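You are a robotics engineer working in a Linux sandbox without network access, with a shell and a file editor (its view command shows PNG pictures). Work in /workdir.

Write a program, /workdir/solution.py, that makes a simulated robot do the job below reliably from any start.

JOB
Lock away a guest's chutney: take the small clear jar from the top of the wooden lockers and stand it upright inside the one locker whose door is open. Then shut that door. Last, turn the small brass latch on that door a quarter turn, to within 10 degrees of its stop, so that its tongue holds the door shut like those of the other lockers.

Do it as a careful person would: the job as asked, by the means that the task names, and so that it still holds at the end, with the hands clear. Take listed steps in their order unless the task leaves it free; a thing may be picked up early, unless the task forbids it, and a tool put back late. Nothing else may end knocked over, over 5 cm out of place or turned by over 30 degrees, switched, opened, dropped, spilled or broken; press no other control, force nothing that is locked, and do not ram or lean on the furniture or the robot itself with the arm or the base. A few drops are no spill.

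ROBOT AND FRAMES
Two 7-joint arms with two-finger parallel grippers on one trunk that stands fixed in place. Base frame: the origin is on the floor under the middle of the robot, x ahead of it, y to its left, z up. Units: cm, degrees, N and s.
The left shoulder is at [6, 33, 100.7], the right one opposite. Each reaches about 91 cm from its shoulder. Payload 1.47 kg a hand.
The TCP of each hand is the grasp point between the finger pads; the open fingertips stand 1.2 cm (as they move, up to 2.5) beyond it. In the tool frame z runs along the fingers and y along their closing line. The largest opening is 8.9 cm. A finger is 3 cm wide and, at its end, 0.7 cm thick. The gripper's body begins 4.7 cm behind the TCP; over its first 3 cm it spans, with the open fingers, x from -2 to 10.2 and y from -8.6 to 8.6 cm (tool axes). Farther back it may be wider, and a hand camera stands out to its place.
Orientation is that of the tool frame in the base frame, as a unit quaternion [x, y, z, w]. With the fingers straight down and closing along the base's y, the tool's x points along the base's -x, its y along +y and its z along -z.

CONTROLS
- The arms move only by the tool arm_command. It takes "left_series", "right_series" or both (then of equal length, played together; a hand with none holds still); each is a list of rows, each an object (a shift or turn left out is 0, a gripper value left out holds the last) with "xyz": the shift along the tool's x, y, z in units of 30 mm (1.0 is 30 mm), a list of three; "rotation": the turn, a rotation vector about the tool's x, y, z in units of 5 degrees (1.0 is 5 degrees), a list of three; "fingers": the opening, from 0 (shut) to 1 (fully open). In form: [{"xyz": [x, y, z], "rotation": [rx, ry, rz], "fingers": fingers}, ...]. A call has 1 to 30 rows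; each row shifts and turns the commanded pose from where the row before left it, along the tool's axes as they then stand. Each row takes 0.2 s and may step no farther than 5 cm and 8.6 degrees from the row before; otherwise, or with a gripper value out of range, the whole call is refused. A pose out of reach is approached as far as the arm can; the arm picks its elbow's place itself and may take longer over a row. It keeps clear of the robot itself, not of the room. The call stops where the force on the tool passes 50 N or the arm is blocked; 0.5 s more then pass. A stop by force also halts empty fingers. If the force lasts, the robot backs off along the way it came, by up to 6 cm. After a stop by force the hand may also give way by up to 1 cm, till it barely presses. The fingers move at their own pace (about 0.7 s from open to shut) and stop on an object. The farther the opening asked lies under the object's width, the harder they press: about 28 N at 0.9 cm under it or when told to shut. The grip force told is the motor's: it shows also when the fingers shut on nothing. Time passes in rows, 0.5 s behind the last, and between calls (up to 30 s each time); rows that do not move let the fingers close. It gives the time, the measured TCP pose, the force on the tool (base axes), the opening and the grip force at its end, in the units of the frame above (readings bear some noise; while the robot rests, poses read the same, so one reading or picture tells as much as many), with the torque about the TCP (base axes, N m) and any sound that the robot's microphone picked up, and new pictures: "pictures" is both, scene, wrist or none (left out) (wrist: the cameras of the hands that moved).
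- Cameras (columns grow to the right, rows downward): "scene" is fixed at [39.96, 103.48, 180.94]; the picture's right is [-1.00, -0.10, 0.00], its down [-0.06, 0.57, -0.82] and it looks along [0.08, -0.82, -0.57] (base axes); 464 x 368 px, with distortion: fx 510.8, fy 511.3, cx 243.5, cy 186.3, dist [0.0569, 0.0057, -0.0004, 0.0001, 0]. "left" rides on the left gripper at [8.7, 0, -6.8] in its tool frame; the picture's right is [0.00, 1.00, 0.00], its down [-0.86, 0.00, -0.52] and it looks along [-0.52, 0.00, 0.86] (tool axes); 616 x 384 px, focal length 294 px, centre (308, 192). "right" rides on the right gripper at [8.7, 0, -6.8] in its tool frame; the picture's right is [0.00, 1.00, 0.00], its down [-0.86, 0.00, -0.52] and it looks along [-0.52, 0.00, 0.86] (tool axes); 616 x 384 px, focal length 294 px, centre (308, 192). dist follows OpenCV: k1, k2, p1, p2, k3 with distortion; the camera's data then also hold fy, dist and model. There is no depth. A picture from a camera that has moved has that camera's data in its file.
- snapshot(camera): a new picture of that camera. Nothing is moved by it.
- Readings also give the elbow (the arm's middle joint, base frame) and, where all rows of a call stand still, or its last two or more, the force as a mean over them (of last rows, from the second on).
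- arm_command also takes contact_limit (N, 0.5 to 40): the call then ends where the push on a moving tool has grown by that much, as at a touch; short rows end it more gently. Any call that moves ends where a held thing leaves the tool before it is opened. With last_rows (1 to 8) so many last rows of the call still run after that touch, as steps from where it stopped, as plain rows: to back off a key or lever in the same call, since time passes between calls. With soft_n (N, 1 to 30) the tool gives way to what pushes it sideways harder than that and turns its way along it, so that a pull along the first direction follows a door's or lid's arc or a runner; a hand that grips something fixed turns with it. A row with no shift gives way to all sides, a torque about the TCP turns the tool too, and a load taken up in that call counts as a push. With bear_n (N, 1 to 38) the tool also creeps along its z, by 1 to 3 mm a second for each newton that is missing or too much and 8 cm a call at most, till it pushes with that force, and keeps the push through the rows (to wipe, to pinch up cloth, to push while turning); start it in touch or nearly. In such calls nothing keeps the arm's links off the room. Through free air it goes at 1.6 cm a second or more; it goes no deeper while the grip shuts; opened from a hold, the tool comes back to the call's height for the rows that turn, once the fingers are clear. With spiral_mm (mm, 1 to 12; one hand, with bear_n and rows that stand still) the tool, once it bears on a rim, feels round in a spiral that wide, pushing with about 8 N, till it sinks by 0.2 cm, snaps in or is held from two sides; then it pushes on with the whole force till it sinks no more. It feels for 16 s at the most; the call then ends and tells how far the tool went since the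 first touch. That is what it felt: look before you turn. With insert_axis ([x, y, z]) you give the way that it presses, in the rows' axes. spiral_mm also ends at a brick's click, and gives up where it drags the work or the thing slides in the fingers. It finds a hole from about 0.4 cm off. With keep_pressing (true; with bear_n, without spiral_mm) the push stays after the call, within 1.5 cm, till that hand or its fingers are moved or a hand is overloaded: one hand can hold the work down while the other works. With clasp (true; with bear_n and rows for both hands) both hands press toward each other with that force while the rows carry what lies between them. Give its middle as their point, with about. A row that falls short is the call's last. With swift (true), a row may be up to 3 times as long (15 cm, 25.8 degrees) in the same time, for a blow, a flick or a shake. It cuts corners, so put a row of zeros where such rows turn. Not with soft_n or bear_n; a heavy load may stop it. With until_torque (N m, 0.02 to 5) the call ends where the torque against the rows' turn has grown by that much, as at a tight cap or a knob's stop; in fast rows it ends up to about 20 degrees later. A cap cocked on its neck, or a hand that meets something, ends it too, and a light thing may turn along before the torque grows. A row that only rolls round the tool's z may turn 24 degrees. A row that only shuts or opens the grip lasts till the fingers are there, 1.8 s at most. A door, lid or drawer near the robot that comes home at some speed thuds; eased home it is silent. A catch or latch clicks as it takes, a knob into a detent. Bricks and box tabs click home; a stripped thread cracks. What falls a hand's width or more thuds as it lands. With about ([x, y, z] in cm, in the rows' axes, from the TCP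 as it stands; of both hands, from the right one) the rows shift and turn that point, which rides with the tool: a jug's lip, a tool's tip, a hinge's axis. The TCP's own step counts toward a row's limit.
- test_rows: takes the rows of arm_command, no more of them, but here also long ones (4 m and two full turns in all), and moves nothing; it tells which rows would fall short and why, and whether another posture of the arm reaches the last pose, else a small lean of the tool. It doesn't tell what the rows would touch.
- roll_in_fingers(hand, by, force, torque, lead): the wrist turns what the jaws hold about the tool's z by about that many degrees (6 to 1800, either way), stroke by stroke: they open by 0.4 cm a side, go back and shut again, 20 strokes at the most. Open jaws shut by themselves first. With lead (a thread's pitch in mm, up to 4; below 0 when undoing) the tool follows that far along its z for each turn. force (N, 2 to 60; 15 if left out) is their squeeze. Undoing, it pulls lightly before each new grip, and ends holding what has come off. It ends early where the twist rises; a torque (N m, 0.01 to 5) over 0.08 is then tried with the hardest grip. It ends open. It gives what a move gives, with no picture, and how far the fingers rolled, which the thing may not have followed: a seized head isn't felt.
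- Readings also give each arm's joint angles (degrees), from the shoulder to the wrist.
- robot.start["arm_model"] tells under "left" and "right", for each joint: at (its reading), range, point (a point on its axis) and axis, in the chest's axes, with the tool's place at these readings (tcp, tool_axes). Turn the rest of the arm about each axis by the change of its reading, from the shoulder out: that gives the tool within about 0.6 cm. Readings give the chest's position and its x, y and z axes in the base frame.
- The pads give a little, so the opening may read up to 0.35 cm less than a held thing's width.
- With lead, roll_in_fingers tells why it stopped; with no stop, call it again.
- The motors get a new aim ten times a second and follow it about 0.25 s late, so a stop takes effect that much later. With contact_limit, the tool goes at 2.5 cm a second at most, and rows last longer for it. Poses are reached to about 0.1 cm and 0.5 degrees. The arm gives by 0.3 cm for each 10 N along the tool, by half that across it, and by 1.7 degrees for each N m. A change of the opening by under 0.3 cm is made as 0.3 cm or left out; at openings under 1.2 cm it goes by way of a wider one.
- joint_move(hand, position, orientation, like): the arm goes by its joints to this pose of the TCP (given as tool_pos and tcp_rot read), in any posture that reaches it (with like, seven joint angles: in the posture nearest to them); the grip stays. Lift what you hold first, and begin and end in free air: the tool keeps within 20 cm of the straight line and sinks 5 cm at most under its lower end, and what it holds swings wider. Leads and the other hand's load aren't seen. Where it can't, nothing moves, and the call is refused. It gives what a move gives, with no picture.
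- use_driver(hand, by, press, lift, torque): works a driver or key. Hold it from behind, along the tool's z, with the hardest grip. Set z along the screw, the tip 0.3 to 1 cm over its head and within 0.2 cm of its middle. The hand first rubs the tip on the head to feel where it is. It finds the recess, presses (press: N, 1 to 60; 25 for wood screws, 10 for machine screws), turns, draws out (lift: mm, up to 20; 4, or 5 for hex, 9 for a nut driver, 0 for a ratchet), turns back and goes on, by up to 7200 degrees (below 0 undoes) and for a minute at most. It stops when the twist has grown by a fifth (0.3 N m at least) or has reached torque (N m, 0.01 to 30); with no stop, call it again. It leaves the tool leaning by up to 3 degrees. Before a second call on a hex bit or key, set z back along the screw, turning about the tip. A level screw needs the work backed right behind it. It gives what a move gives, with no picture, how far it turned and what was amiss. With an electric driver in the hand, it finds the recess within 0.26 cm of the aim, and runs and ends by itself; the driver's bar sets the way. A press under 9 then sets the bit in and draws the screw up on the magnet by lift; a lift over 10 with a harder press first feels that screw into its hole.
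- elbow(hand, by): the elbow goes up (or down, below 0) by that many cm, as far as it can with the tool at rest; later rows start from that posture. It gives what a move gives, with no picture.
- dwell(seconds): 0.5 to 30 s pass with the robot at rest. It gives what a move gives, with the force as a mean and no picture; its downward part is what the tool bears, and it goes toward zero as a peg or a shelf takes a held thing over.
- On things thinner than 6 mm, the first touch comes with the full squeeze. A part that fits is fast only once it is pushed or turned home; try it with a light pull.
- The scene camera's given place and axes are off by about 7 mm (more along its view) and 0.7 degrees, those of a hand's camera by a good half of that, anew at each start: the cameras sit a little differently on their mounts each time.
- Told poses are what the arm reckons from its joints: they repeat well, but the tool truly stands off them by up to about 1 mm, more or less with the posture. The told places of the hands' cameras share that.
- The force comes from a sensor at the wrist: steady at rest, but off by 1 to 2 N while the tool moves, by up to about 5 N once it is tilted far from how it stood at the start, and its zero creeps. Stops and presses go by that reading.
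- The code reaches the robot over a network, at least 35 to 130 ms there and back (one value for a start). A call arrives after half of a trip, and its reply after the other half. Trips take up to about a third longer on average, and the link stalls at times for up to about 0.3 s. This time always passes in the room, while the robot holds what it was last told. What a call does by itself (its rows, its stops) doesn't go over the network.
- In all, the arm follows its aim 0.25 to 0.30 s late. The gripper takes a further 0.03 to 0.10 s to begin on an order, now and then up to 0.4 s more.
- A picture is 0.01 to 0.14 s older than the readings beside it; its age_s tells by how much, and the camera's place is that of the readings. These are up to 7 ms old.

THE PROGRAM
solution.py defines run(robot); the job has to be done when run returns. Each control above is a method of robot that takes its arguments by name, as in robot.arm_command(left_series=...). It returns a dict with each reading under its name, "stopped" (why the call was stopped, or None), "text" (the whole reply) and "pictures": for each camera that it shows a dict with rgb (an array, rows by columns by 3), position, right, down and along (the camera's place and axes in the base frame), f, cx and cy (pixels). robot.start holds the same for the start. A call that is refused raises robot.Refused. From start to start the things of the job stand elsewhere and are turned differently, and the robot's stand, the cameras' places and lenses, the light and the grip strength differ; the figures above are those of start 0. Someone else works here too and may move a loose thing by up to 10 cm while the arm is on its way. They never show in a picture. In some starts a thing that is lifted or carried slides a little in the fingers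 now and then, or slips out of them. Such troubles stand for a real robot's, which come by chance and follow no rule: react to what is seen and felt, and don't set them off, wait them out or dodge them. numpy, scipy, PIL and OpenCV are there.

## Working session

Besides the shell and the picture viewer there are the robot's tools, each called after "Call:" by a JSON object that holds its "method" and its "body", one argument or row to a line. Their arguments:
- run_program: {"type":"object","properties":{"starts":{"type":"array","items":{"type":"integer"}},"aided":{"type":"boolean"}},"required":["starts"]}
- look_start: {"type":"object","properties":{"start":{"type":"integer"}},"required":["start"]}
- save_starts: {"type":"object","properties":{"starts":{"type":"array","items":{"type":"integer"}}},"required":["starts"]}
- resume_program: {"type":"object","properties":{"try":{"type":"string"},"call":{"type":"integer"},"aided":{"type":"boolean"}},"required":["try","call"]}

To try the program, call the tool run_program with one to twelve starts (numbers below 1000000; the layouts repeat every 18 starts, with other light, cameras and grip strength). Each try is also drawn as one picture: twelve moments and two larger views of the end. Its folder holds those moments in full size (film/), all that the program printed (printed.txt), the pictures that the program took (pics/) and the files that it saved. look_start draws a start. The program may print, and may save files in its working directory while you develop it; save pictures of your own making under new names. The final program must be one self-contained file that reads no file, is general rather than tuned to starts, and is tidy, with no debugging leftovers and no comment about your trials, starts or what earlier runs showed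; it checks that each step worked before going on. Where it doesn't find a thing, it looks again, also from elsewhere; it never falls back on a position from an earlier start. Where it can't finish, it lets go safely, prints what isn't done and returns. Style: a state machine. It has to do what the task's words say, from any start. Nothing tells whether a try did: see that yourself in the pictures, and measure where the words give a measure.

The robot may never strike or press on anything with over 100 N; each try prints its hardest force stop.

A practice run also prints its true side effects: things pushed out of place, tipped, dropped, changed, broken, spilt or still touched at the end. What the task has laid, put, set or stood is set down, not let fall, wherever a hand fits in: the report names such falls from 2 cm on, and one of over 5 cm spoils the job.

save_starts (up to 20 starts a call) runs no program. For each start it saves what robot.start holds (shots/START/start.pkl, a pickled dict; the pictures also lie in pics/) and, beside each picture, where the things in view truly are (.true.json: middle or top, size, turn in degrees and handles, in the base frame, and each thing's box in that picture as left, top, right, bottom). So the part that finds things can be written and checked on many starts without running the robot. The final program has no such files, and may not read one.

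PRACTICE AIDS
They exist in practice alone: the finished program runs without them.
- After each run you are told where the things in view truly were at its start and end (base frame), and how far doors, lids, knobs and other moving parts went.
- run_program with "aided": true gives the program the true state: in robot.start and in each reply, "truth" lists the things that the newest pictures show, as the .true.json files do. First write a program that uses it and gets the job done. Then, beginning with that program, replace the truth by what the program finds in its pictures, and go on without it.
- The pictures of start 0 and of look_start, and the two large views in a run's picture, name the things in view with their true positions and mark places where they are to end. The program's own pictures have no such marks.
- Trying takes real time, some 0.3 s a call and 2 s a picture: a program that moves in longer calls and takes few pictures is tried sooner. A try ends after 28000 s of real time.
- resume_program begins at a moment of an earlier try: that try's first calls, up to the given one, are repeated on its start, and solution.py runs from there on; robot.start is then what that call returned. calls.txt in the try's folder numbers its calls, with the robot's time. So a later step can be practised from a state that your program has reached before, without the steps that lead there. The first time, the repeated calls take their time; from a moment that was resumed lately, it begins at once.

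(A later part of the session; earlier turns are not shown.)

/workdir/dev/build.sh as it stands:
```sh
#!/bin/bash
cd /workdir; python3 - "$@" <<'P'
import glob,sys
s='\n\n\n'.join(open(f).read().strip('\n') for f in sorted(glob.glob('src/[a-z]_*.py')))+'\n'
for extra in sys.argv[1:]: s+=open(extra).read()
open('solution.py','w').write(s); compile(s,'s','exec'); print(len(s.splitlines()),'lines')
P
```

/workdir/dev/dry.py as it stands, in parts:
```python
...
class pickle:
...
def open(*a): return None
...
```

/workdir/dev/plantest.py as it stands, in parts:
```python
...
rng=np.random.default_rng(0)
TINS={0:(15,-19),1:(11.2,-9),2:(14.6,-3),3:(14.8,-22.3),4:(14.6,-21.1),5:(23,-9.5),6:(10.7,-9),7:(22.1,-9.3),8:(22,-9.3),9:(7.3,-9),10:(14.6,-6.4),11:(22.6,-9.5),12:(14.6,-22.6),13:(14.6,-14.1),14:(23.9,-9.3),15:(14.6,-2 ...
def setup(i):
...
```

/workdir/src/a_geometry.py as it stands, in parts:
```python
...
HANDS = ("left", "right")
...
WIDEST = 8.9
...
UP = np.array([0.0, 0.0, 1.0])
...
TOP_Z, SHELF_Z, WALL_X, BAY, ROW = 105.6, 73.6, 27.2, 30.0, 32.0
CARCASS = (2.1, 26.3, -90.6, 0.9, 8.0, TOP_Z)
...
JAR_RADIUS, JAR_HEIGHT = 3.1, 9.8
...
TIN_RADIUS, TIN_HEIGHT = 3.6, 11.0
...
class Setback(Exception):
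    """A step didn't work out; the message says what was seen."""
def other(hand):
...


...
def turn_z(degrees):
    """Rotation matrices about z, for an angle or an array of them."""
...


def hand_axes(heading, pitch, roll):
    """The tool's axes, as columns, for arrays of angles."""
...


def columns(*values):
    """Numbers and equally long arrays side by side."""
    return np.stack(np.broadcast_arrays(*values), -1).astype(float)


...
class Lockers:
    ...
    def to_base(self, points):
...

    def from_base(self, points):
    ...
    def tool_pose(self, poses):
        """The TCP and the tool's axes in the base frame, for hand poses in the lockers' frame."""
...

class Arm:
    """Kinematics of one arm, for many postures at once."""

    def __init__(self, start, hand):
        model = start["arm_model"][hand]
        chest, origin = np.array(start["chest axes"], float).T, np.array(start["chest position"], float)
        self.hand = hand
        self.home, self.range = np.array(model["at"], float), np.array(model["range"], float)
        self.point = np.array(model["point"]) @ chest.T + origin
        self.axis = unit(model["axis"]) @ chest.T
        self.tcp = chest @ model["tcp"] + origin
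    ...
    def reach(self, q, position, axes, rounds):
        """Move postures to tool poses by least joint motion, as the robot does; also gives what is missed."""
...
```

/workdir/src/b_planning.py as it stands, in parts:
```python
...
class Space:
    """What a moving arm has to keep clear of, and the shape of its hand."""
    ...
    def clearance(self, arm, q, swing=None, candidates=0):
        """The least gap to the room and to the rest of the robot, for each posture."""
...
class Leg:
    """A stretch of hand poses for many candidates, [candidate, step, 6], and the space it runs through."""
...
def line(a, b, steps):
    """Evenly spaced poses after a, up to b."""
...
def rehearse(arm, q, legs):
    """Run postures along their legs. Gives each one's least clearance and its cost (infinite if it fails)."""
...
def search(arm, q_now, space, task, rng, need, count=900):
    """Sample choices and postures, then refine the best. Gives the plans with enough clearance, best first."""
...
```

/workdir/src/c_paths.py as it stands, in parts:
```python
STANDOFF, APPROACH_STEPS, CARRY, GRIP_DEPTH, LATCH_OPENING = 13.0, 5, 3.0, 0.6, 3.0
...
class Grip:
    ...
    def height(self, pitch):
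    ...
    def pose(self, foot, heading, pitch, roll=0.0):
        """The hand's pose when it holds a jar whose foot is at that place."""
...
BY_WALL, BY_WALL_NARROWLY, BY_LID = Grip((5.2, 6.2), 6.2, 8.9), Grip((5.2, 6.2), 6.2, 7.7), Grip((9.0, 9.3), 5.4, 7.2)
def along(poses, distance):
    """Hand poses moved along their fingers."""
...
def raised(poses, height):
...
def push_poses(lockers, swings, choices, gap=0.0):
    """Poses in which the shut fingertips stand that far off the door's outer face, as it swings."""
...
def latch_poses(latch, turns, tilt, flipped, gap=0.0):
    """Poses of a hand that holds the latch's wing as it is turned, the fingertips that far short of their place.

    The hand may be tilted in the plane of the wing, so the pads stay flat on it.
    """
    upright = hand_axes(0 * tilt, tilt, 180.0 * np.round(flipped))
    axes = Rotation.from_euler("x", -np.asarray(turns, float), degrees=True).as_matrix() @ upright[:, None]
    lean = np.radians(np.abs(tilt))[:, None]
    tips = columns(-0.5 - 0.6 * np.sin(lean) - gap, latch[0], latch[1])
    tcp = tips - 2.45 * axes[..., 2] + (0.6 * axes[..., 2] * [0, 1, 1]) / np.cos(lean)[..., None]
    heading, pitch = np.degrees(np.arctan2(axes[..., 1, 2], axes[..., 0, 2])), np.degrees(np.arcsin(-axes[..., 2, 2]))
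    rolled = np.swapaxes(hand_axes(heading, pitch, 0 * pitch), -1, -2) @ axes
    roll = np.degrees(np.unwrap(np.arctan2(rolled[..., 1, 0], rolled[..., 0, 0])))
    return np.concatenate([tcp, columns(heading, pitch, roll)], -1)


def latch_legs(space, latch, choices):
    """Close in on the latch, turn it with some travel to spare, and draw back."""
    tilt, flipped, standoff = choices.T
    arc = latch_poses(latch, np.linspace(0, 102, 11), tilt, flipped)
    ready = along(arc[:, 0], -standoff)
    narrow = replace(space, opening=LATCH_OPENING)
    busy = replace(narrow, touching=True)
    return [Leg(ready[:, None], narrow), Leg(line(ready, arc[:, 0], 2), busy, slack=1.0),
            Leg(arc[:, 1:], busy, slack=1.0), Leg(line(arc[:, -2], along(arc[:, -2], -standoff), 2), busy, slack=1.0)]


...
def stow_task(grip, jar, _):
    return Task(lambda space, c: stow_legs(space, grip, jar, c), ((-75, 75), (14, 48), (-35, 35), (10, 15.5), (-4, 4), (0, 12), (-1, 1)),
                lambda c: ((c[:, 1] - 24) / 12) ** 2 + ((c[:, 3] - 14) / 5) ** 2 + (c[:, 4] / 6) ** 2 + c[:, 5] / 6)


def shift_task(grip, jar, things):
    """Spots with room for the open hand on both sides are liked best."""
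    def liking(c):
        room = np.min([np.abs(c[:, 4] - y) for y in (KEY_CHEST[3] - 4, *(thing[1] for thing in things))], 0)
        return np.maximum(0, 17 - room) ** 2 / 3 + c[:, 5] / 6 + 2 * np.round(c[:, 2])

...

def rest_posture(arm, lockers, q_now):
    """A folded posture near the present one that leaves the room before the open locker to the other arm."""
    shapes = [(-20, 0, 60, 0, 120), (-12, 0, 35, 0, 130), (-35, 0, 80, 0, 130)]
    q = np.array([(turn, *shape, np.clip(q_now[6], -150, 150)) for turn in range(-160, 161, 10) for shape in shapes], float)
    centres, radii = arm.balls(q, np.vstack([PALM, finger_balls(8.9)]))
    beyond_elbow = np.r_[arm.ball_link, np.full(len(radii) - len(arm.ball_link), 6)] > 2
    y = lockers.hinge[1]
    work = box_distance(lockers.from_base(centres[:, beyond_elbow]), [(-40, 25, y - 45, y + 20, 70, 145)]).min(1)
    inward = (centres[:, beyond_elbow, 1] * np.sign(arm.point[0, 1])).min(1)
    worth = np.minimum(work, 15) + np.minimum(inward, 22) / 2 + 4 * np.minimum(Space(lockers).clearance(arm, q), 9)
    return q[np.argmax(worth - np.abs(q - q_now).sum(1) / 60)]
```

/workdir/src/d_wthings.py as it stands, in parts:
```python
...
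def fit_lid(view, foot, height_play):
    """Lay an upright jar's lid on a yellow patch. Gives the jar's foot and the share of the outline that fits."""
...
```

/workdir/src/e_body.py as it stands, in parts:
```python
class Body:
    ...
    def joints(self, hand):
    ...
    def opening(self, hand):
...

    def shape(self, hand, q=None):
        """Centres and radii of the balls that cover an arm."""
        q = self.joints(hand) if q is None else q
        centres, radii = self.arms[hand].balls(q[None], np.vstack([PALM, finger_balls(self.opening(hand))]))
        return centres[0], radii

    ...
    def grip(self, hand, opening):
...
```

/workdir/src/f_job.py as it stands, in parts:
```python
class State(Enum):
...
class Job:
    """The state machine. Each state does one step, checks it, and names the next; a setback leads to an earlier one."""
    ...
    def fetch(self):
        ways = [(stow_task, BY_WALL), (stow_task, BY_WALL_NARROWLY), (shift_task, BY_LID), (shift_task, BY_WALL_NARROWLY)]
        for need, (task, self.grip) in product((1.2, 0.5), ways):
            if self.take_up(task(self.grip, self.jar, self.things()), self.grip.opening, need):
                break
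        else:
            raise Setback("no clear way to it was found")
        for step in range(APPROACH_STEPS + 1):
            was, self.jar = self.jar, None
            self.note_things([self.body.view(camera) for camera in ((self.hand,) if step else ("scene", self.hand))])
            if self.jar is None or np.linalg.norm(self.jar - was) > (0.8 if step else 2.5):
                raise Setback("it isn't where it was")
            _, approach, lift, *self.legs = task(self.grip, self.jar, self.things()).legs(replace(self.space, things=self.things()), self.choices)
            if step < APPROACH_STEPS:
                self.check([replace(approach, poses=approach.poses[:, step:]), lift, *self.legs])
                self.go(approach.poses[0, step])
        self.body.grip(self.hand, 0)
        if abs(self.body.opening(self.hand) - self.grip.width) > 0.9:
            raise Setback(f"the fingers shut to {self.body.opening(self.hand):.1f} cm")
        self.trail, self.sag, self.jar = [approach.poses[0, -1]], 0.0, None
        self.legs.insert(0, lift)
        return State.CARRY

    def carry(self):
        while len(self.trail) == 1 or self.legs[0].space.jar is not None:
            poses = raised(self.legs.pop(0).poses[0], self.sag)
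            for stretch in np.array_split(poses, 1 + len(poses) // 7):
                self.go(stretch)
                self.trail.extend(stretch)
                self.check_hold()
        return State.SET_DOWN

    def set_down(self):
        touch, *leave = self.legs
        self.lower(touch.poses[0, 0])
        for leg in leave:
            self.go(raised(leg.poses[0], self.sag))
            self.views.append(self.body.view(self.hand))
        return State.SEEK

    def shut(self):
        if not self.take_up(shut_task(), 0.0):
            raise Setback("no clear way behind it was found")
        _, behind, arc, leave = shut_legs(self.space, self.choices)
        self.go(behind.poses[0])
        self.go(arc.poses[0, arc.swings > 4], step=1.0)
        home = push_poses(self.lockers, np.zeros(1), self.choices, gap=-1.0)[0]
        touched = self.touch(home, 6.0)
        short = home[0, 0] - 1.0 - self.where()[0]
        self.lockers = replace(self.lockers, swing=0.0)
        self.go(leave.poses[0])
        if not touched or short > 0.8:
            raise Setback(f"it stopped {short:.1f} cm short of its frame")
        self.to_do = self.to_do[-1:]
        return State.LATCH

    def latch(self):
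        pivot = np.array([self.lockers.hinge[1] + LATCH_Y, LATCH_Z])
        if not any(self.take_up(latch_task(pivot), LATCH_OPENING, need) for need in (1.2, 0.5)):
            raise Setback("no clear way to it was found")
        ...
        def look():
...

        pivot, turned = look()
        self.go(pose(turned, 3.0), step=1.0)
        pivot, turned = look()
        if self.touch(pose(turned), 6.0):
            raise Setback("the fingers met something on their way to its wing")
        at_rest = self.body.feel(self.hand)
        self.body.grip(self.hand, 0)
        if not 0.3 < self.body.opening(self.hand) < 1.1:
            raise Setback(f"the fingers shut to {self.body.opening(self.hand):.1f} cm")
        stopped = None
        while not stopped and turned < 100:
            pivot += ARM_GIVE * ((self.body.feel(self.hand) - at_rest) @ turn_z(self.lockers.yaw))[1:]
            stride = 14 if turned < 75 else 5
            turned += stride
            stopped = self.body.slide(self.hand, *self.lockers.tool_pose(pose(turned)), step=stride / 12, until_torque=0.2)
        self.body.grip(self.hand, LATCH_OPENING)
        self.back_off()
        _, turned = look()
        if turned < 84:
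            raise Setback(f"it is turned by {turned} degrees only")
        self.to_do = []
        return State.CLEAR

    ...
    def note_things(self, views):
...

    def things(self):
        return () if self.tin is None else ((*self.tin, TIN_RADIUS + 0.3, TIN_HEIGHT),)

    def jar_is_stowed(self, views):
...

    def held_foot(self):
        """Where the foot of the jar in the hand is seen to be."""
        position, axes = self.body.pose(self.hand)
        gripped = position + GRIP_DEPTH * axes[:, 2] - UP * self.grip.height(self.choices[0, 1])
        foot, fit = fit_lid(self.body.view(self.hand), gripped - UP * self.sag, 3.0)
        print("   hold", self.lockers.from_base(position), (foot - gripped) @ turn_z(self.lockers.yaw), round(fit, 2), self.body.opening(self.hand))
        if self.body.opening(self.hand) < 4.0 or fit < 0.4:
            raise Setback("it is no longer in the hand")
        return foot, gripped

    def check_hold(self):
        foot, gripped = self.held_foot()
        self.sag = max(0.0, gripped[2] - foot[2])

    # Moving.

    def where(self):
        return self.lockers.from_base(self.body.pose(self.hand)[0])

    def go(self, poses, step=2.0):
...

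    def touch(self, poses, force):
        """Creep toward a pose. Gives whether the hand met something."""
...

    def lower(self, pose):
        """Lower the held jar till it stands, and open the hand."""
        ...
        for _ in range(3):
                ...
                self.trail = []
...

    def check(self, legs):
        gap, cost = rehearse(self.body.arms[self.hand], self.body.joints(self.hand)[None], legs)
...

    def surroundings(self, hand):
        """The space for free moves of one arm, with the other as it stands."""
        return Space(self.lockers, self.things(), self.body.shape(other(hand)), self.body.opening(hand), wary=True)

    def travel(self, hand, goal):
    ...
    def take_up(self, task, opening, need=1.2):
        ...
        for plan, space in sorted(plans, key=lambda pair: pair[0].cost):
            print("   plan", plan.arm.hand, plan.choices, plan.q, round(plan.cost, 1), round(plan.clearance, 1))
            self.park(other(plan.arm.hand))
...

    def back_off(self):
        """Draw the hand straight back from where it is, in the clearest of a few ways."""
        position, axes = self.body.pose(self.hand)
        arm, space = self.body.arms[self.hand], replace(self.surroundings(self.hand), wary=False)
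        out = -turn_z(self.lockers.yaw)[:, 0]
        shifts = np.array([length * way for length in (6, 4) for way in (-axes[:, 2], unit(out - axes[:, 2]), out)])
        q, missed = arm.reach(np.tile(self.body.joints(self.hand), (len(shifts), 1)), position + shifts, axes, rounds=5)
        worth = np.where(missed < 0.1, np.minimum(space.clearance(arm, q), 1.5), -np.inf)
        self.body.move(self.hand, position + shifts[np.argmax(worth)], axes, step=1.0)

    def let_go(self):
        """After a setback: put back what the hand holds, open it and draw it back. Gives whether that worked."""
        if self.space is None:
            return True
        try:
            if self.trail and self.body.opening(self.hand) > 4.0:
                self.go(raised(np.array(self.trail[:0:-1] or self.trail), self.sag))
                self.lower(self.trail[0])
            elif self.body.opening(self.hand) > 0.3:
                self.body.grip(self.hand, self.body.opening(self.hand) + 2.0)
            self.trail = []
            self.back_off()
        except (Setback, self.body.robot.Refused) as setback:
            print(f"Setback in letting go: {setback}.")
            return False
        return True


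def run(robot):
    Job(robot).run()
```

View /workdir/runs/010_start2/film.png

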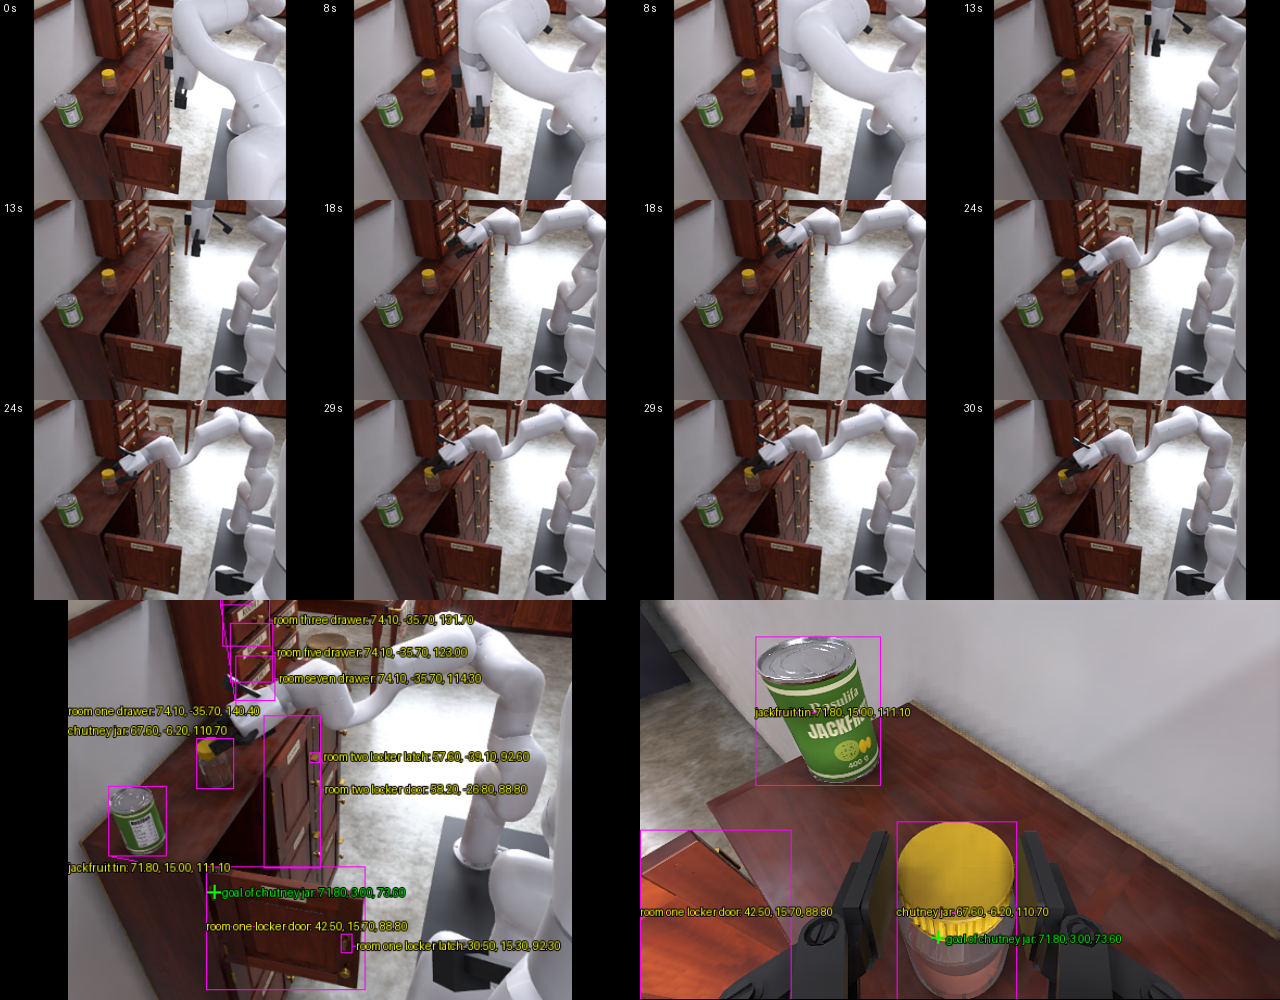

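```bash
cd /workdir; python3 - <<'P'
import pickle,numpy as np
for run in ('010_start2','010_start0'):
  log=pickle.load(open(f'runs/{run}/log.pkl','rb'))
  for i,(n,k,r) in enumerate(log):
    if 21<=i<=45:
        h='right' 
        print(i,n,r['time'],r['left_opening'],r['right_opening'],r['right_tool_pos'],r['right_contact_force'],[ t for t in r.get('truth',[]) if 'jar' in str(t.get('name'))][:1])
P
```

```text
Traceback (most recent call last):
  File "<stdin>", line 7, in <module>
KeyError: 'time'
```

View /workdir/dev/a.png

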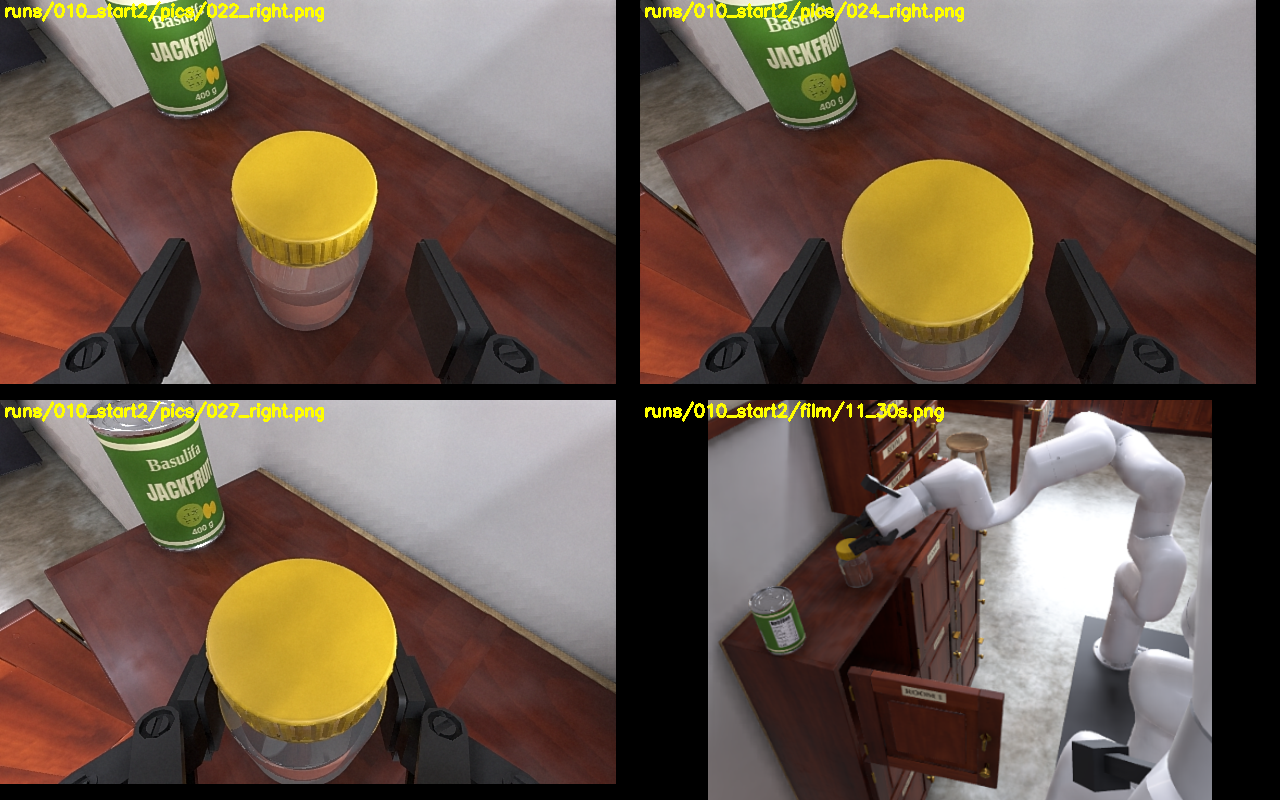

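```bash
cd /workdir; python3 - <<'P'
import pickle,numpy as np
for run in ('010_start2','010_start0'):
  log=pickle.load(open(f'runs/{run}/log.pkl','rb'))
  for i,(n,k,r) in enumerate(log):
    if 21<=i<=45 and 'time' in r:
        print(i,n,r['time'],r['left_opening'],r['right_opening'],r['right_tool_pos'],r['right_contact_force'],r['left_tool_pos'],[ {a:b for a,b in t.items() if a not in ('box','name','size')} for t in r.get('truth',[]) if 'jar' in str(t.get('name'))][:1])
P
```

```text
22 arm_command 26.7 8.89 6.12 [66.61, -7.1, 111.22] [-1.6, -2.1, -0.9] [10.62, 59.17, 140.67] [{'centre': [66.8, -6.9, 110.5], 'yaw': 105.0, 'tilt': 0, 'foot_top_z': [105.6, 115.4]}]
23 arm_command 27.7 8.89 6.12 [66.51, -7.16, 114.19] [-2.1, -2.4, -2.6] [10.62, 59.17, 140.67] [{'centre': [66.7, -6.9, 113.5], 'yaw': 105.0, 'tilt': 1, 'foot_top_z': [108.5, 118.4]}]
25 arm_command 29.1 8.89 5.15 [64.37, -9.18, 117.47] [-2.0, -2.0, -2.5] [10.63, 59.16, 140.67] [{'centre': [65.8, -7.8, 111.3], 'yaw': 108.0, 'tilt': 1, 'foot_top_z': [106.3, 116.3]}]
26 arm_command 30.2 8.89 5.15 [66.42, -7.35, 116.79] [-5.9, -5.2, 21.2] [10.52, 59.14, 140.69] [{'centre': [67.6, -6.2, 110.7], 'yaw': 109.0, 'tilt': 6, 'foot_top_z': [105.4, 116.0]}]
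21 arm_command 26.4 8.87 8.87 [69.17, -24.47, 111.25] [-0.3, -0.3, 0.2] [26.35, 49.98, 140.7] [{'centre': [69.3, -24.7, 110.5], 'yaw': -106.0, 'tilt': 0, 'foot_top_z': [105.6, 115.4]}]
23 arm_command 28.4 8.87 6.12 [69.15, -24.5, 111.23] [0.0, -0.6, -0.2] [26.35, 49.98, 140.69] [{'centre': [69.4, -24.7, 110.5], 'yaw': -106.0, 'tilt': 0, 'foot_top_z': [105.6, 115.4]}]
24 arm_command 29.5 8.87 6.12 [69.13, -24.33, 114.27] [0.1, -0.1, -1.7] [26.36, 49.98, 140.69] [{'centre': [69.3, -24.5, 113.5], 'yaw': -106.0, 'tilt': 0, 'foot_top_z': [108.6, 118.4]}]
26 arm_command 30.7 8.87 6.12 [66.78, -22.53, 116.69] [0.4, -0.2, -1.5] [26.36, 49.98, 140.69] [{'centre': [67.0, -22.7, 116.0], 'yaw': -105.0, 'tilt': 0, 'foot_top_z': [111.0, 120.9]}]
28 arm_command 33.8 8.87 6.12 [44.01, -20.33, 116.82] [0.4, -0.3, -1.5] [26.37, 49.98, 140.69] [{'centre': [44.2, -20.5, 116.1], 'yaw': -106.0, 'tilt': 0, 'foot_top_z': [111.2, 121.0]}]
30 arm_command 38.0 8.87 6.08 [65.48, 1.43, 109.35] [0.2, -0.2, -1.4] [26.36, 49.98, 140.69] [{'centre': [65.7, 1.2, 108.0], 'yaw': -105.0, 'tilt': 1, 'foot_top_z': [103.0, 112.9]}]
32 arm_command 42.2 8.87 6.08 [65.55, 1.46, 84.29] [-0.2, -0.2, -1.2] [26.36, 49.98, 140.69] [{'centre': [65.8, 1.2, 82.9], 'yaw': -105.0, 'tilt': 1, 'foot_top_z': [78.0, 87.9]}]
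34 arm_command 46.0 8.87 6.08 [80.06, -12.4, 82.84] [-0.1, -0.2, -1.5] [26.37, 49.97, 140.7] [{'centre': [80.3, -12.6, 81.5], 'yaw': -105.0, 'tilt': 1, 'foot_top_z': [76.5, 86.4]}]
36 arm_command 49.6 8.87 6.08 [80.17, -12.25, 79.9] [0.3, -0.4, -0.1] [26.36, 49.98, 140.69] [{'centre': [80.4, -12.5, 78.5], 'yaw': -105.0, 'tilt': 1, 'foot_top_z': [73.6, 83.5]}]
38 arm_command 51.5 8.87 8.87 [80.17, -12.25, 79.9] [0.1, -0.4, 0.1] [26.36, 49.98, 140.69] [{'centre': [80.5, -12.5, 78.5], 'yaw': -105.0, 'tilt': 0, 'foot_top_z': [73.6, 83.4]}]
39 arm_command 53.3 8.87 8.87 [74.47, -7.5, 83.93] [0.5, -0.7, 0.1] [26.37, 49.97, 140.69] [{'centre': [80.5, -12.5, 78.5], 'yaw': -105.0, 'tilt': 0, 'foot_top_z': [73.6, 83.4]}]
41 arm_command 55.7 8.87 8.87 [65.43, 1.42, 86.96] [0.5, -0.7, -0.1] [26.36, 49.97, 140.69] [{'centre': [80.5, -12.5, 78.5], 'yaw': -105.0, 'tilt': 0, 'foot_top_z': [73.6, 83.4]}]
43 joint_move 58.8 8.87 8.87 [55.93, 0.86, 85.25] [-0.3, -0.5, -0.4] [26.35, 49.99, 140.69] [{'centre': [80.5, -12.5, 78.5], 'yaw': -105.0, 'tilt': 0, 'foot_top_z': [73.6, 83.4]}]
44 joint_move 60.1 8.87 8.87 [43.3, 1.72, 83.86] [0.0, -0.6, -0.1] [26.34, 49.99, 140.69] [{'centre': [80.5, -12.5, 78.5], 'yaw': -105.0, 'tilt': 0, 'foot_top_z': [73.6, 83.4]}]
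45 joint_move 61.3 8.87 8.87 [64.21, 1.5, 119.95] [0.3, -0.8, 0.4] [26.39, 49.96, 140.68] [{'centre': [80.5, -12.5, 78.5], 'yaw': -105.0, 'tilt': 0, 'foot_top_z': [73.6, 83.4]}]
```

```bash
cd /workdir; cp -r src src_v1; python3 - <<'P'
import re
f='src/f_job.py'; s=open(f).read()
def rep(a,b):
    global s
    assert s.count(a)==1,(s.count(a),a); s=s.replace(a,b)

rep('''        self.trail, self.sag, self.jar = [approach.poses[0, -1]], 0.0, None
        self.legs.insert(0, lift)
        return State.CARRY

    def carry(self):
        while len(self.trail) == 1 or self.legs[0].space.jar is not None:
            poses = raised(self.legs.pop(0).poses[0], self.sag)
            for stretch in np.array_split(poses, 1 + len(poses) // 7):
                self.go(stretch)
                self.trail.extend(stretch)
                self.check_hold()
        return State.SET_DOWN

    def set_down(self):
        touch, *leave = self.legs
        self.lower(touch.poses[0, 0])
        for leg in leave:
            self.go(raised(leg.poses[0], self.sag))
            self.views.append(self.body.view(self.hand))
        return State.SEEK
''','''        self.trail, self.sag, self.jar = [lift.poses[0, -1]], 0.0, None
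        self.legs.insert(0, replace(lift, space=self.legs[0].space))
        return State.CARRY

    def carry(self):
        while self.legs[0].space.jar is not None:
            poses = self.legs.pop(0).poses[0]
            for stretch in np.array_split(poses, 1 + len(poses) // 7):
                self.go(raised(stretch, self.sag))
                self.trail.extend(stretch)
                if level_under(self.lockers, self.see_hold()) == TOP_Z and self.sag > 1.5:
                    raise Setback(f"it has slid down {self.sag:.1f} cm in the fingers")
        return State.SET_DOWN

    def set_down(self):
        self.lower()
        for leg in self.legs[1:]:
            self.go(raised(leg.poses[0], self.sag))
            self.views.append(self.body.view(self.hand))
        return State.SEEK
''')

rep('''        self.go(behind.poses[0])
        self.go(arc.poses[0, arc.swings > 4], step=1.0)
        home = push_poses(self.lockers, np.zeros(1), self.choices, gap=-1.0)[0]
        touched = self.touch(home, 6.0)
        short = home[0, 0] - 1.0 - self.where()[0]
        self.lockers = replace(self.lockers, swing=0.0)
        self.go(leave.poses[0])
        if not touched or short > 0.8:
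            raise Setback(f"it stopped {short:.1f} cm short of its frame")
        self.to_do = self.to_do[-1:]
''','''        home = push_poses(self.lockers, np.zeros(1), self.choices, gap=-1.0)[0]
        try:
            self.go(np.vstack([behind.poses[0], arc.poses[0, arc.swings > 4]]), step=1.0)
            touched = self.touch(home, 6.0)
        finally:
            self.note_door()
        short = home[0, 0] - 1.0 - self.where()[0]
        if not touched or short > 0.8:
            raise Setback(f"it stopped {short:.1f} cm short of its frame" if touched else "it wasn't felt to meet its frame")
        self.lockers = replace(self.lockers, swing=0.0)
        self.go(leave.poses[0])
        self.to_do = self.to_do[-1:]
''')

rep('''        self.body.grip(self.hand, LATCH_OPENING)
        self.back_off()
        _, turned = look()
''','''        self.body.grip(self.hand, LATCH_OPENING)
        self.go(along(self.where(), -standoff[0]), step=1.0)
        _, turned = look()
''')

rep('''    def things(self):
        return () if self.tin is None else ((*self.tin, TIN_RADIUS + 0.3, TIN_HEIGHT),)
''','''    def note_door(self):
        """The door has swung at least as far as the fingertips have pushed it."""
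        x, y, _ = along(self.where(), 2.4)[:3] - self.lockers.hinge
        self.lockers = replace(self.lockers, swing=np.clip(np.degrees(np.arctan2(-x, -y)), 0, self.lockers.swing))

    def things(self, with_jar=False):
        known = [(self.tin, TIN_RADIUS, TIN_HEIGHT), (self.jar if with_jar else None, JAR_RADIUS, JAR_HEIGHT)]
        return tuple((*place, radius + 0.3, height) for place, radius, height in known if place is not None)
''')

a=s.index('    def held_foot(self):'); b=s.index('    # Moving.')
s=s[:a]+'''    def see_hold(self):
        """Where the foot of the jar in the hand is seen to be. Notes how far it has slid down."""
        gripped = raised(along(self.where(), GRIP_DEPTH), -self.grip.height(self.choices[0, 1]))[:3]
        view = self.body.view(self.hand)
        sights = [fit_lid(view, self.lockers.to_base(gripped - UP * drop), 3.0) for drop in (self.sag, 2.0, 4.0, 6.0)]
        foot, fit = max(sights, key=lambda sight: sight[1])
        foot = self.lockers.from_base(foot)
        DBG("   hold", self.where()[:3], foot - gripped, [round(x[1], 2) for x in sights], self.body.opening(self.hand))
        if self.body.opening(self.hand) < 4.0 or fit < 0.4:
            raise Setback("it is no longer in the hand")
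        self.sag = max(0.0, gripped[2] - foot[2])
        return foot

'''+s[b:]

rep('''        return self.lockers.from_base(self.body.pose(self.hand)[0])
''','''        return self.lockers.hand_pose(*self.body.pose(self.hand))
''')

a=s.index('    def lower(self, pose):'); b=s.index('    def check(self, legs):')
s=s[:a]+'''    def lower(self):
        """Lower the held jar till it stands, and open the hand."""
        touched = False
        for _ in range(4):
            foot = self.see_hold()
            level = level_under(self.lockers, foot)
            if level is None:
                break
            if touched and foot[2] < level + 0.6:
                self.body.grip(self.hand, self.grip.opening)
                self.trail, self.jar = [], np.array([*foot[:2], level])
                return
            touched = self.touch(raised(self.where(), min(level - foot[2], 0) - 1.2), 3.0)
        raise Setback("it doesn't come to stand")

'''+s[b:]

rep('''        return Space(self.lockers, self.things(), self.body.shape(other(hand)), self.body.opening(hand), wary=True)
''','''        return Space(self.lockers, self.things(with_jar=True), self.body.shape(other(hand)), self.body.opening(hand), wary=True)
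''')
rep('''            print("   plan", plan''','''            DBG("   plan", plan''')

a=s.index('    def back_off(self):'); b=s.index('def run(robot):')
s=s[:a]+'''    def back_off(self):
        """Draw the hand back along its fingers, and on to where it has room."""
        arm, q, space = self.body.arms[self.hand], self.body.joints(self.hand), self.surroundings(self.hand)
        if space.clearance(arm, q[None])[0] < 2.0:
            self.go(way_out(arm, q, space, self.where(), self.rng), step=1.0)

    def let_go(self):
        """After a setback: put down what the hand holds, open it and draw it back. Gives whether that worked."""
        if self.space is None:
            return True
        try:
            if self.trail and self.body.opening(self.hand) > 4.0:
                while level_under(self.lockers, self.see_hold()) is None and self.trail:
                    self.go(raised(np.array(self.trail[:-4:-1]), self.sag))
                    del self.trail[-3:]
                self.lower()
            elif self.body.opening(self.hand) > 0.3:
                self.body.grip(self.hand, self.body.opening(self.hand) + 2.0)
            self.trail = []
            self.note_things([self.body.view(camera) for camera in ("scene", self.hand)])
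            self.back_off()
        except (Setback, self.body.robot.Refused) as setback:
            print(f"Setback in letting go: {setback}.")
            return False
        return True


'''+s[b:]
rep('''        for leg in self.legs[1:]:
            self.go(raised(leg.poses[0], self.sag))
            self.views.append(self.body.view(self.hand))
''','''        for leg in self.legs[1:]:
            self.go(raised(leg.poses[0], self.sag))
            self.views.append(self.body.view(self.hand))
        if self.jar[2] == TOP_Z:
            self.back_off()
''')
open(f,'w').write(s)

f='src/a_geometry.py'; s=open(f).read()
rep('''def columns(*values):''','''def hand_angles(axes):
    """Heading, pitch and roll for the tool's axes."""
    heading, pitch = np.degrees(np.arctan2(axes[..., 1, 2], axes[..., 0, 2])), np.degrees(np.arcsin(-axes[..., 2, 2].clip(-1, 1)))
    rolled = np.swapaxes(hand_axes(heading, pitch, 0 * pitch), -1, -2) @ axes
    return columns(heading, pitch, np.degrees(np.arctan2(rolled[..., 1, 0], rolled[..., 0, 0])))


def columns(*values):''')
rep('''

class Arm:''','''
    def hand_pose(self, position, axes):
        return np.r_[self.from_base(position), hand_angles(turn_z(-self.yaw) @ axes)]


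def level_under(lockers, foot):
    """The height of the top or the shelf on which a jar with its foot there would come to stand; or None."""
    x, y, z = foot
    if x > CARCASS[0] + 2.5 and CARCASS[2] + 3 < y < CARCASS[3] - 3:
        return next((level for level in (TOP_Z, SHELF_Z) if z > level - 2), None)
    return None


class Arm:''')
s=s.replace("def level_under(lockers, foot):","def level_under(foot):")
open(f,'w').write(s)
f='src/f_job.py'; s=open(f).read(); s=s.replace("level_under(self.lockers, ","level_under("); open(f,'w').write(s)

f='src/c_paths.py'; s=open(f).read()
a=s.index('    heading, pitch = np.degrees(np.arctan2(axes[..., 1, 2]'); b=s.index('def latch_legs')
s=s[:a]+'''    return np.concatenate([tcp, hand_angles(axes)], -1)


'''+s[b:]
rep('''def rest_posture(''','''def way_out(arm, q, space, pose, rng, count=400):
    """Two poses that take a hand out of a tight place: back along its fingers, then aside."""
    back = along(np.tile(pose, (count, 1)), -rng.uniform(0, 10, count))
    aside = back + rng.uniform([-12, -6, -2, 0, 0, 0], [2, 6, 13, 0, 0, 0], (count, 6)) * rng.uniform(0.2, 1.3, (count, 1))
    known = replace(space, wary=False)
    slack = max(0.0, 0.5 - known.clearance(arm, q[None])[0])
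    legs = [Leg(line(pose, back, 3), known, slack=slack), Leg(line(back, aside, 5), known, slack=slack),
            Leg(aside[:, None], space, slack=2.0)]
    cost = rehearse(arm, np.tile(q, (count, 1)), legs)[1] + np.linalg.norm(aside - pose, axis=1) / 10
    if np.isinf(cost.min()):
        raise Setback("the hand finds no way out")
    return np.array([back[np.argmin(cost)], aside[np.argmin(cost)]])


def rest_posture(''')
open(f,'w').write(s)
P
cat > dev/logged.py <<'P'


import pickle, time as _time
_dbg=open('dbg.txt','w')
def DBG(*a): print(*a,file=_dbg,flush=True)
_print=print
def print(*a,**k):
    _print(*a,**k)
    if not k: _print(*a,file=_dbg,flush=True)
class Logged:
    def __init__(s,robot): s._r=robot; s.start=robot.start; s.Refused=robot.Refused; s.log=[('start',{},robot.start)]
    def __getattr__(s,name):
        def f(**k):
            try: r=getattr(s._r,name)(**k)
            except s.Refused as e: DBG('   REFUSED',name,str(e)[:100]); raise
            s.log.append((name,k,r))
            for key in r:
                if 'sound' in key or 'heard' in key: DBG('   SOUND',key,r[key])
            if r.get('stopped'): DBG('   STOPPED',len(s.log)-1,name,r['stopped'][:110],r['time'])
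            return r
        return f
def run(robot):
    np.set_printoptions(precision=2,suppress=True,linewidth=200)
    rb=Logged(robot); j=Job(rb)
    for st in State:
        n=st.name.lower()
        if hasattr(j,n):
            def w(f=getattr(j,n),n=n): DBG('==',n,'call',len(rb.log),'t',j.body.reading['time']); return f()
            setattr(j,n,w)
    try: j.run()
    finally: pickle.dump(rb.log,open('log.pkl','wb'))
P
dev/build.sh dev/logged.py; cat dev/lib.py dev/plantest.py
```

```text
1423 lines
import sys,glob,time; sys.path.insert(0,'/workdir/dev')
from tr import *
for f in sorted(glob.glob('/workdir/src/[a-z]_*.py')): exec(compile(open(f).read(),f,'exec'))
np.set_printoptions(precision=1,suppress=True,linewidth=200)
def true_lockers(T):
    return Lockers(*lock_pose(T),0,T['room one locker door']['now'])
exec(open('/workdir/dev/lib.py').read())
rng=np.random.default_rng(0)
TINS={0:(15,-19),1:(11.2,-9),2:(14.6,-3),3:(14.8,-22.3),4:(14.6,-21.1),5:(23,-9.5),6:(10.7,-9),7:(22.1,-9.3),8:(22,-9.3),9:(7.3,-9),10:(14.6,-6.4),11:(22.6,-9.5),12:(14.6,-22.6),13:(14.6,-14.1),14:(23.9,-9.3),15:(14.6,-22),16:(11.3,-9),17:(14.6,-2.6)}
def setup(i):
    s=start(i);T=truth(i);L=true_lockers(T);arms={h:Arm(s,h) for h in HANDS}
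    jar=L.from_base(T['chutney jar']['centre']);jar[2]=TOP_Z
    rest={h:rest_posture(arms[h],L,arms[h].home) for h in HANDS}
    def space(h,th):
        o=HANDS[h=='left']; c,r=arms[o].balls(rest[o][None],np.vstack([PALM,finger_balls(8.9)])); return Space(L,th,(c[0],r))
    return L,arms,jar,space
if __name__=='__main__':
  for i in map(int,sys.argv[1:]):
    L,arms,jar,space=setup(i); th=((*TINS[i%18],TOP_Z,TIN_RADIUS+.3,TIN_HEIGHT),)
    print('==',i,jar,th[0][:2])
    for name,task in [(f'{n} {g}',t) for g,G in (('wall',BY_WALL),('narrow',BY_WALL_NARROWLY),('lid',BY_LID)) for n,t in (('stow',stow_task(G,jar,th)),('shift',shift_task(G,jar,th)))]:
        t=time.time(); P=sorted([p for h in HANDS for p in search(arms[h],arms[h].home,space(h,th),task,rng,1.2)[:1]],key=lambda p:p.cost)
        print('  ',name,'%.1fs'%(time.time()-t),*['%s cost %.1f clr %.1f %s'%(p.arm.hand,p.cost,p.clearance,p.choices) for p in P])
        if P and name=='stow wall' and P[0].cost<20: break
```

```bash
cd /workdir; python3 - <<'P'
f='src/f_job.py'; s=open(f).read()
def rep(a,b):
    global s
    assert s.count(a)==1,(s.count(a),a); s=s.replace(a,b)
a=s.index('    def see_hold(self):'); b=s.index('    # Moving.')
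s=s[:a]+'''    def see_hold(self):
        """Where the foot of the jar in the hand is, and whether its lid was seen. Notes how far it has slid down."""
        if not self.body.holds(self.hand, 4.0):
            raise Setback("it is no longer in the hand")
        gripped = raised(along(self.where(), GRIP_DEPTH), -self.grip.height(self.choices[0, 1]))[:3]
        view = self.body.view(self.hand)
        sights = [fit_lid(view, self.lockers.to_base(gripped - UP * drop), 3.0) for drop in (self.sag, 2.0, 4.0, 6.0)]
        foot, fit = max(sights, key=lambda sight: sight[1])
        DBG("   hold", self.where()[:3], self.lockers.from_base(foot) - gripped, [round(x[1], 2) for x in sights], self.body.opening(self.hand))
        if fit < 0.4:
            return gripped - UP * self.sag, False
        self.sag = max(0.0, gripped[2] - foot[2])
        return self.lockers.from_base(foot), True

'''+s[b:]
rep('''                if level_under(self.see_hold()) == TOP_Z and self.sag > 1.5:
''','''                foot, _ = self.see_hold()
                if self.sag > 1.5 and level_under(foot) == TOP_Z:
''')
rep('''            foot = self.see_hold()
            level = level_under(foot)
            if level is None:
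                break
            if touched and foot[2] < level + 0.6:
''','''            foot, seen = self.see_hold()
            level = level_under(foot)
            if level is None:
                break
            if touched and (foot[2] < level + 0.6 or not seen):
''')
rep('''            if self.trail and self.body.opening(self.hand) > 4.0:
                while level_under(self.see_hold()) is None and self.trail:
''','''            if self.trail and self.body.holds(self.hand, 4.0):
                while self.trail and level_under(self.see_hold()[0]) is None:
''')
rep('''        if abs(self.body.opening(self.hand) - self.grip.width) > 0.9:
''','''        if not self.body.holds(self.hand, self.grip.width - 0.9, self.grip.width + 0.9):
''')
rep('''        if not 0.3 < self.body.opening(self.hand) < 1.1:
''','''        if not self.body.holds(self.hand, 0.3, 1.1):
''')
open(f,'w').write(s)

f='src/e_body.py'; s=open(f).read()
rep('''    def shape(self, hand, q=None):''','''    def holds(self, hand, least, most=WIDEST):
        """Whether the fingers press on something of about that width."""
        return least < self.opening(hand) < most and self.reading[f"{hand}_grasp_force"] > 8

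    def shape(self, hand, q=None):''')
open(f,'w').write(s)

f='src/c_paths.py'; s=open(f).read()
rep('''            Leg(aside[:, None], space, slack=2.0)]
    cost = rehearse(arm, np.tile(q, (count, 1)), legs)[1] + np.linalg.norm(aside - pose, axis=1) / 10
''','''            Leg(aside[:, None], space)]
    gaps, cost = rehearse(arm, np.tile(q, (count, 1)), legs)
    cost += 100 * np.maximum(0, 0.3 - gaps) + np.linalg.norm(aside - pose, axis=1) / 5
''')
open(f,'w').write(s)
P
cat > dev/waytest.py <<'P'
import sys; A=sys.argv[1:]; sys.argv=sys.argv[:1]; __name__='x'
exec(open('/workdir/dev/plantest.py').read())
def follow(arm,q,legs):
    out=[]
    for leg in legs:
        for p in leg.poses[0]:
            q,m=arm.reach(q,*leg.space.lockers.tool_pose(p[None]),rounds=3); out.append((q[0],p,leg))
    return out
for i in map(int,A):
    L,arms,jar,space=setup(i); th=((*TINS[i%18],TOP_Z,TIN_RADIUS+.3,TIN_HEIGHT),)
    for task in (stow_task(BY_WALL,jar,th),shift_task(BY_LID,jar,th)):
        P=sorted([p for h in HANDS for p in search(arms[h],arms[h].home,space(h,th),task,rng,1.2)[:1]],key=lambda p:p.cost)
        if P: break
    p=P[0]; sp=space(p.arm.hand,th); legs=task.legs(sp,p.choices[None]); st=follow(p.arm,p.q[None],legs)
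    print(i,p.arm.hand,p.choices)
    for name,k,J in (('mid',3,jar),('hold',5,jar),('lift',6,jar),('end',len(st)-4,None)):
        q,pose,leg=st[k]
        S=replace(sp,wary=True,things=th+(((*J,3.4,9.8),) if J is not None else ()))
        t=time.time()
        try:
            w=way_out(p.arm,q,S,pose,rng); q2=q[None]
            for x in np.vstack([line(pose,w[0],3),line(w[0],w[1],5)]): q2,_=p.arm.reach(q2,*L.tool_pose(x[None]),rounds=3)
            print('  ',name,(w[0]-pose)[:3],(w[1]-w[0])[:3],'start',replace(S,wary=False).clearance(p.arm,q[None]),'end',S.clearance(p.arm,q2),'%.1fs'%(time.time()-t))
        except Setback as e: print('  ',name,e)
P
OMP_NUM_THREADS=1 python3 dev/waytest.py 0 2 5 8 11 12 14 15 17
```

```text
0 right [14.5 23.3  4.  12.8  0.3  1.8  0. ]
   mid [-6.3 -1.6  2.8] [ 1.6 -3.5  6.3] start [3.1] end [4.9] 0.2s
   hold [-8.4 -2.2  3.7] [-0.6  1.1  5.8] start [0.3] end [3.] 0.2s
   lift [-8.7 -2.3  3.9] [-2.8  2.8  4.4] start [0.3] end [4.7] 0.2s
   end [-1.1 -0.1  0.5] [-0.  -0.4  0.1] start [4.6] end [4.3] 0.2s
2 right [52.6 21.5 20.6 12.9  1.9  2.5 -0.2]
   mid [-4.7 -6.1  3. ] [0.3 3.6 6. ] start [3.2] end [4.6] 0.2s
   hold [-5.3 -6.9  3.4] [-0.1  2.8  6.6] start [0.3] end [3.4] 0.2s
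   lift [-5.4 -7.   3.5] [1.2 1.9 3.4] start [0.3] end [3.3] 0.2s
   end [-0.5 -0.2  0.2] [0.4 2.  0.9] start [2.5] end [4.4] 0.2s
5 right [-3.2 25.5 -0.7 14.2 -1.2  2.5  0.6]
   mid [-6.4  0.4  3. ] [-1.  -0.1  4.4] start [3.] end [4.6] 0.3s
   hold [-8.8  0.5  4.2] [-0.7  3.9  8. ] start [0.3] end [5.7] 0.3s
   lift [-8.9  0.5  4.2] [-0.3  1.5  3.1] start [0.3] end [3.9] 0.2s
   end [-2.4  0.   1.1] [ 0.5 -0.2 -0.9] start [4.2] end [4.2] 0.2s
8 left [25.1 24.2 32.8 11.3  4.   6.8  1. ]
   mid [-5.5 -2.6  2.7] [-4.1  3.7 -1.7] start [3.1] end [5.4] 0.2s
   hold [-8.2 -3.8  4.1] [-4.4  2.2 -0.7] start [0.3] end [3.3] 0.2s
   lift [-8.2 -3.9  4.1] [0.9 6.  4.1] start [0.3] end [4.7] 0.2s
   end [-0.2 -0.1  0.1] [ 0.3  1.7 -0.6] start [2.9] end [4.4] 0.2s
11 right [-13.6  24.    8.   12.9  -0.1   1.7   0.3]
   mid [-6.6  1.6  3. ] [-0.3 -2.8 -0.6] start [3.1] end [5.1] 0.2s
   hold [-8.8  2.1  4. ] [-3.3 -0.3  0.5] start [0.3] end [5.] 0.3s
   lift [-8.8  2.1  4. ] [-1.9 -0.6 -0.5] start [0.3] end [3.7] 0.3s
   end [-8.3 -1.2  3.7] [ 0.9  1.8 -1.5] start [3.2] end [4.7] 0.2s
12 right [-18.8  48.5   0.1  10.7  -7.   11. ]
   mid [-6.1  2.1  7.2] [ 0.4 -0.9 -0.3] start [2.8] end [7.] 0.2s
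   hold [-6.2  2.1  7.5] [-0.7  1.1  1.4] start [0.3] end [6.3] 0.3s
   lift [-5.4  1.8  6.5] [ 1.5  0.1 -1.6] start [2.] end [5.2] 0.3s
   end [-1.1  0.4  1.3] [-0.5 -0.6  2.8] start [7.5] end [4.6] 0.3s
14 right [-45.9  23.4  -0.4  14.7  -1.4   2.5   0.2]
   mid [-4.4  4.5  2.7] [-4.5 -1.1 -0.5] start [3.1] end [4.3] 0.2s
   hold [-6.2  6.3  3.8] [ 1.4 -5.4  7.6] start [0.3] end [4.9] 0.2s
   lift [-6.1  6.3  3.8] [ 1.5 -3.9  4. ] start [0.3] end [4.2] 0.2s
   end [-3.8  0.   1.7] [0.2 0.  0.1] start [3.8] end [4.6] 0.2s
15 left [-42.   46.1  17.9  11.1   4.   10.7   0.5]
   mid [-5.   4.5  7. ] [-2.2 -3.1 -0.6] start [1.7] end [5.2] 0.3s
   hold [-5.1  4.6  7.1] [ 0.6 -1.9  3.4] start [-0.2] end [4.8] 0.2s
   lift [-4.9  4.4  6.9] [ 0.6 -0.5  0.3] start [0.3] end [4.5] 0.2s
   end [-0.8 -0.3  0.9] [ 1.  -0.3 -1.2] start [2.3] end [2.6] 0.1s
17 left [  3.   43.7   0.1  12.5 -19.2   1.2]
   mid [-6.8 -0.4  6.5] [0.2 1.6 0.9] start [1.6] end [9.] 0.2s
   hold [-7.  -0.4  6.7] [0.1 1.9 0.5] start [0.3] end [4.6] 0.2s
   lift [-6.8 -0.4  6.5] [ 0.6  0.8 -0.4] start [0.9] end [5.2] 0.2s
   end [-3.2 -0.2  3. ] [1.4 0.1 1.3] start [7.1] end [4.8] 0.2s
```

```bash
cd /workdir; sed -i 's|(c\[:, 4\] / 6) \*\* 2 + c\[:, 5\] / 6)|(c[:, 4] / 6) ** 2 + c[:, 5] / 2)|; s|\*\* 2 / 3 + c\[:, 5\] / 6 + 2|** 2 / 3 + c[:, 5] / 2 + 2|' src/c_paths.py; grep -n "c\[:, 5\]" src/c_paths.py; dev/build.sh dev/logged.py
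```

```text
164:                lambda c: ((c[:, 1] - 24) / 12) ** 2 + ((c[:, 3] - 14) / 5) ** 2 + (c[:, 4] / 6) ** 2 + c[:, 5] / 2)
171:        return np.maximum(0, 17 - room) ** 2 / 3 + c[:, 5] / 2 + 2 * np.round(c[:, 2])
1430 lines
```

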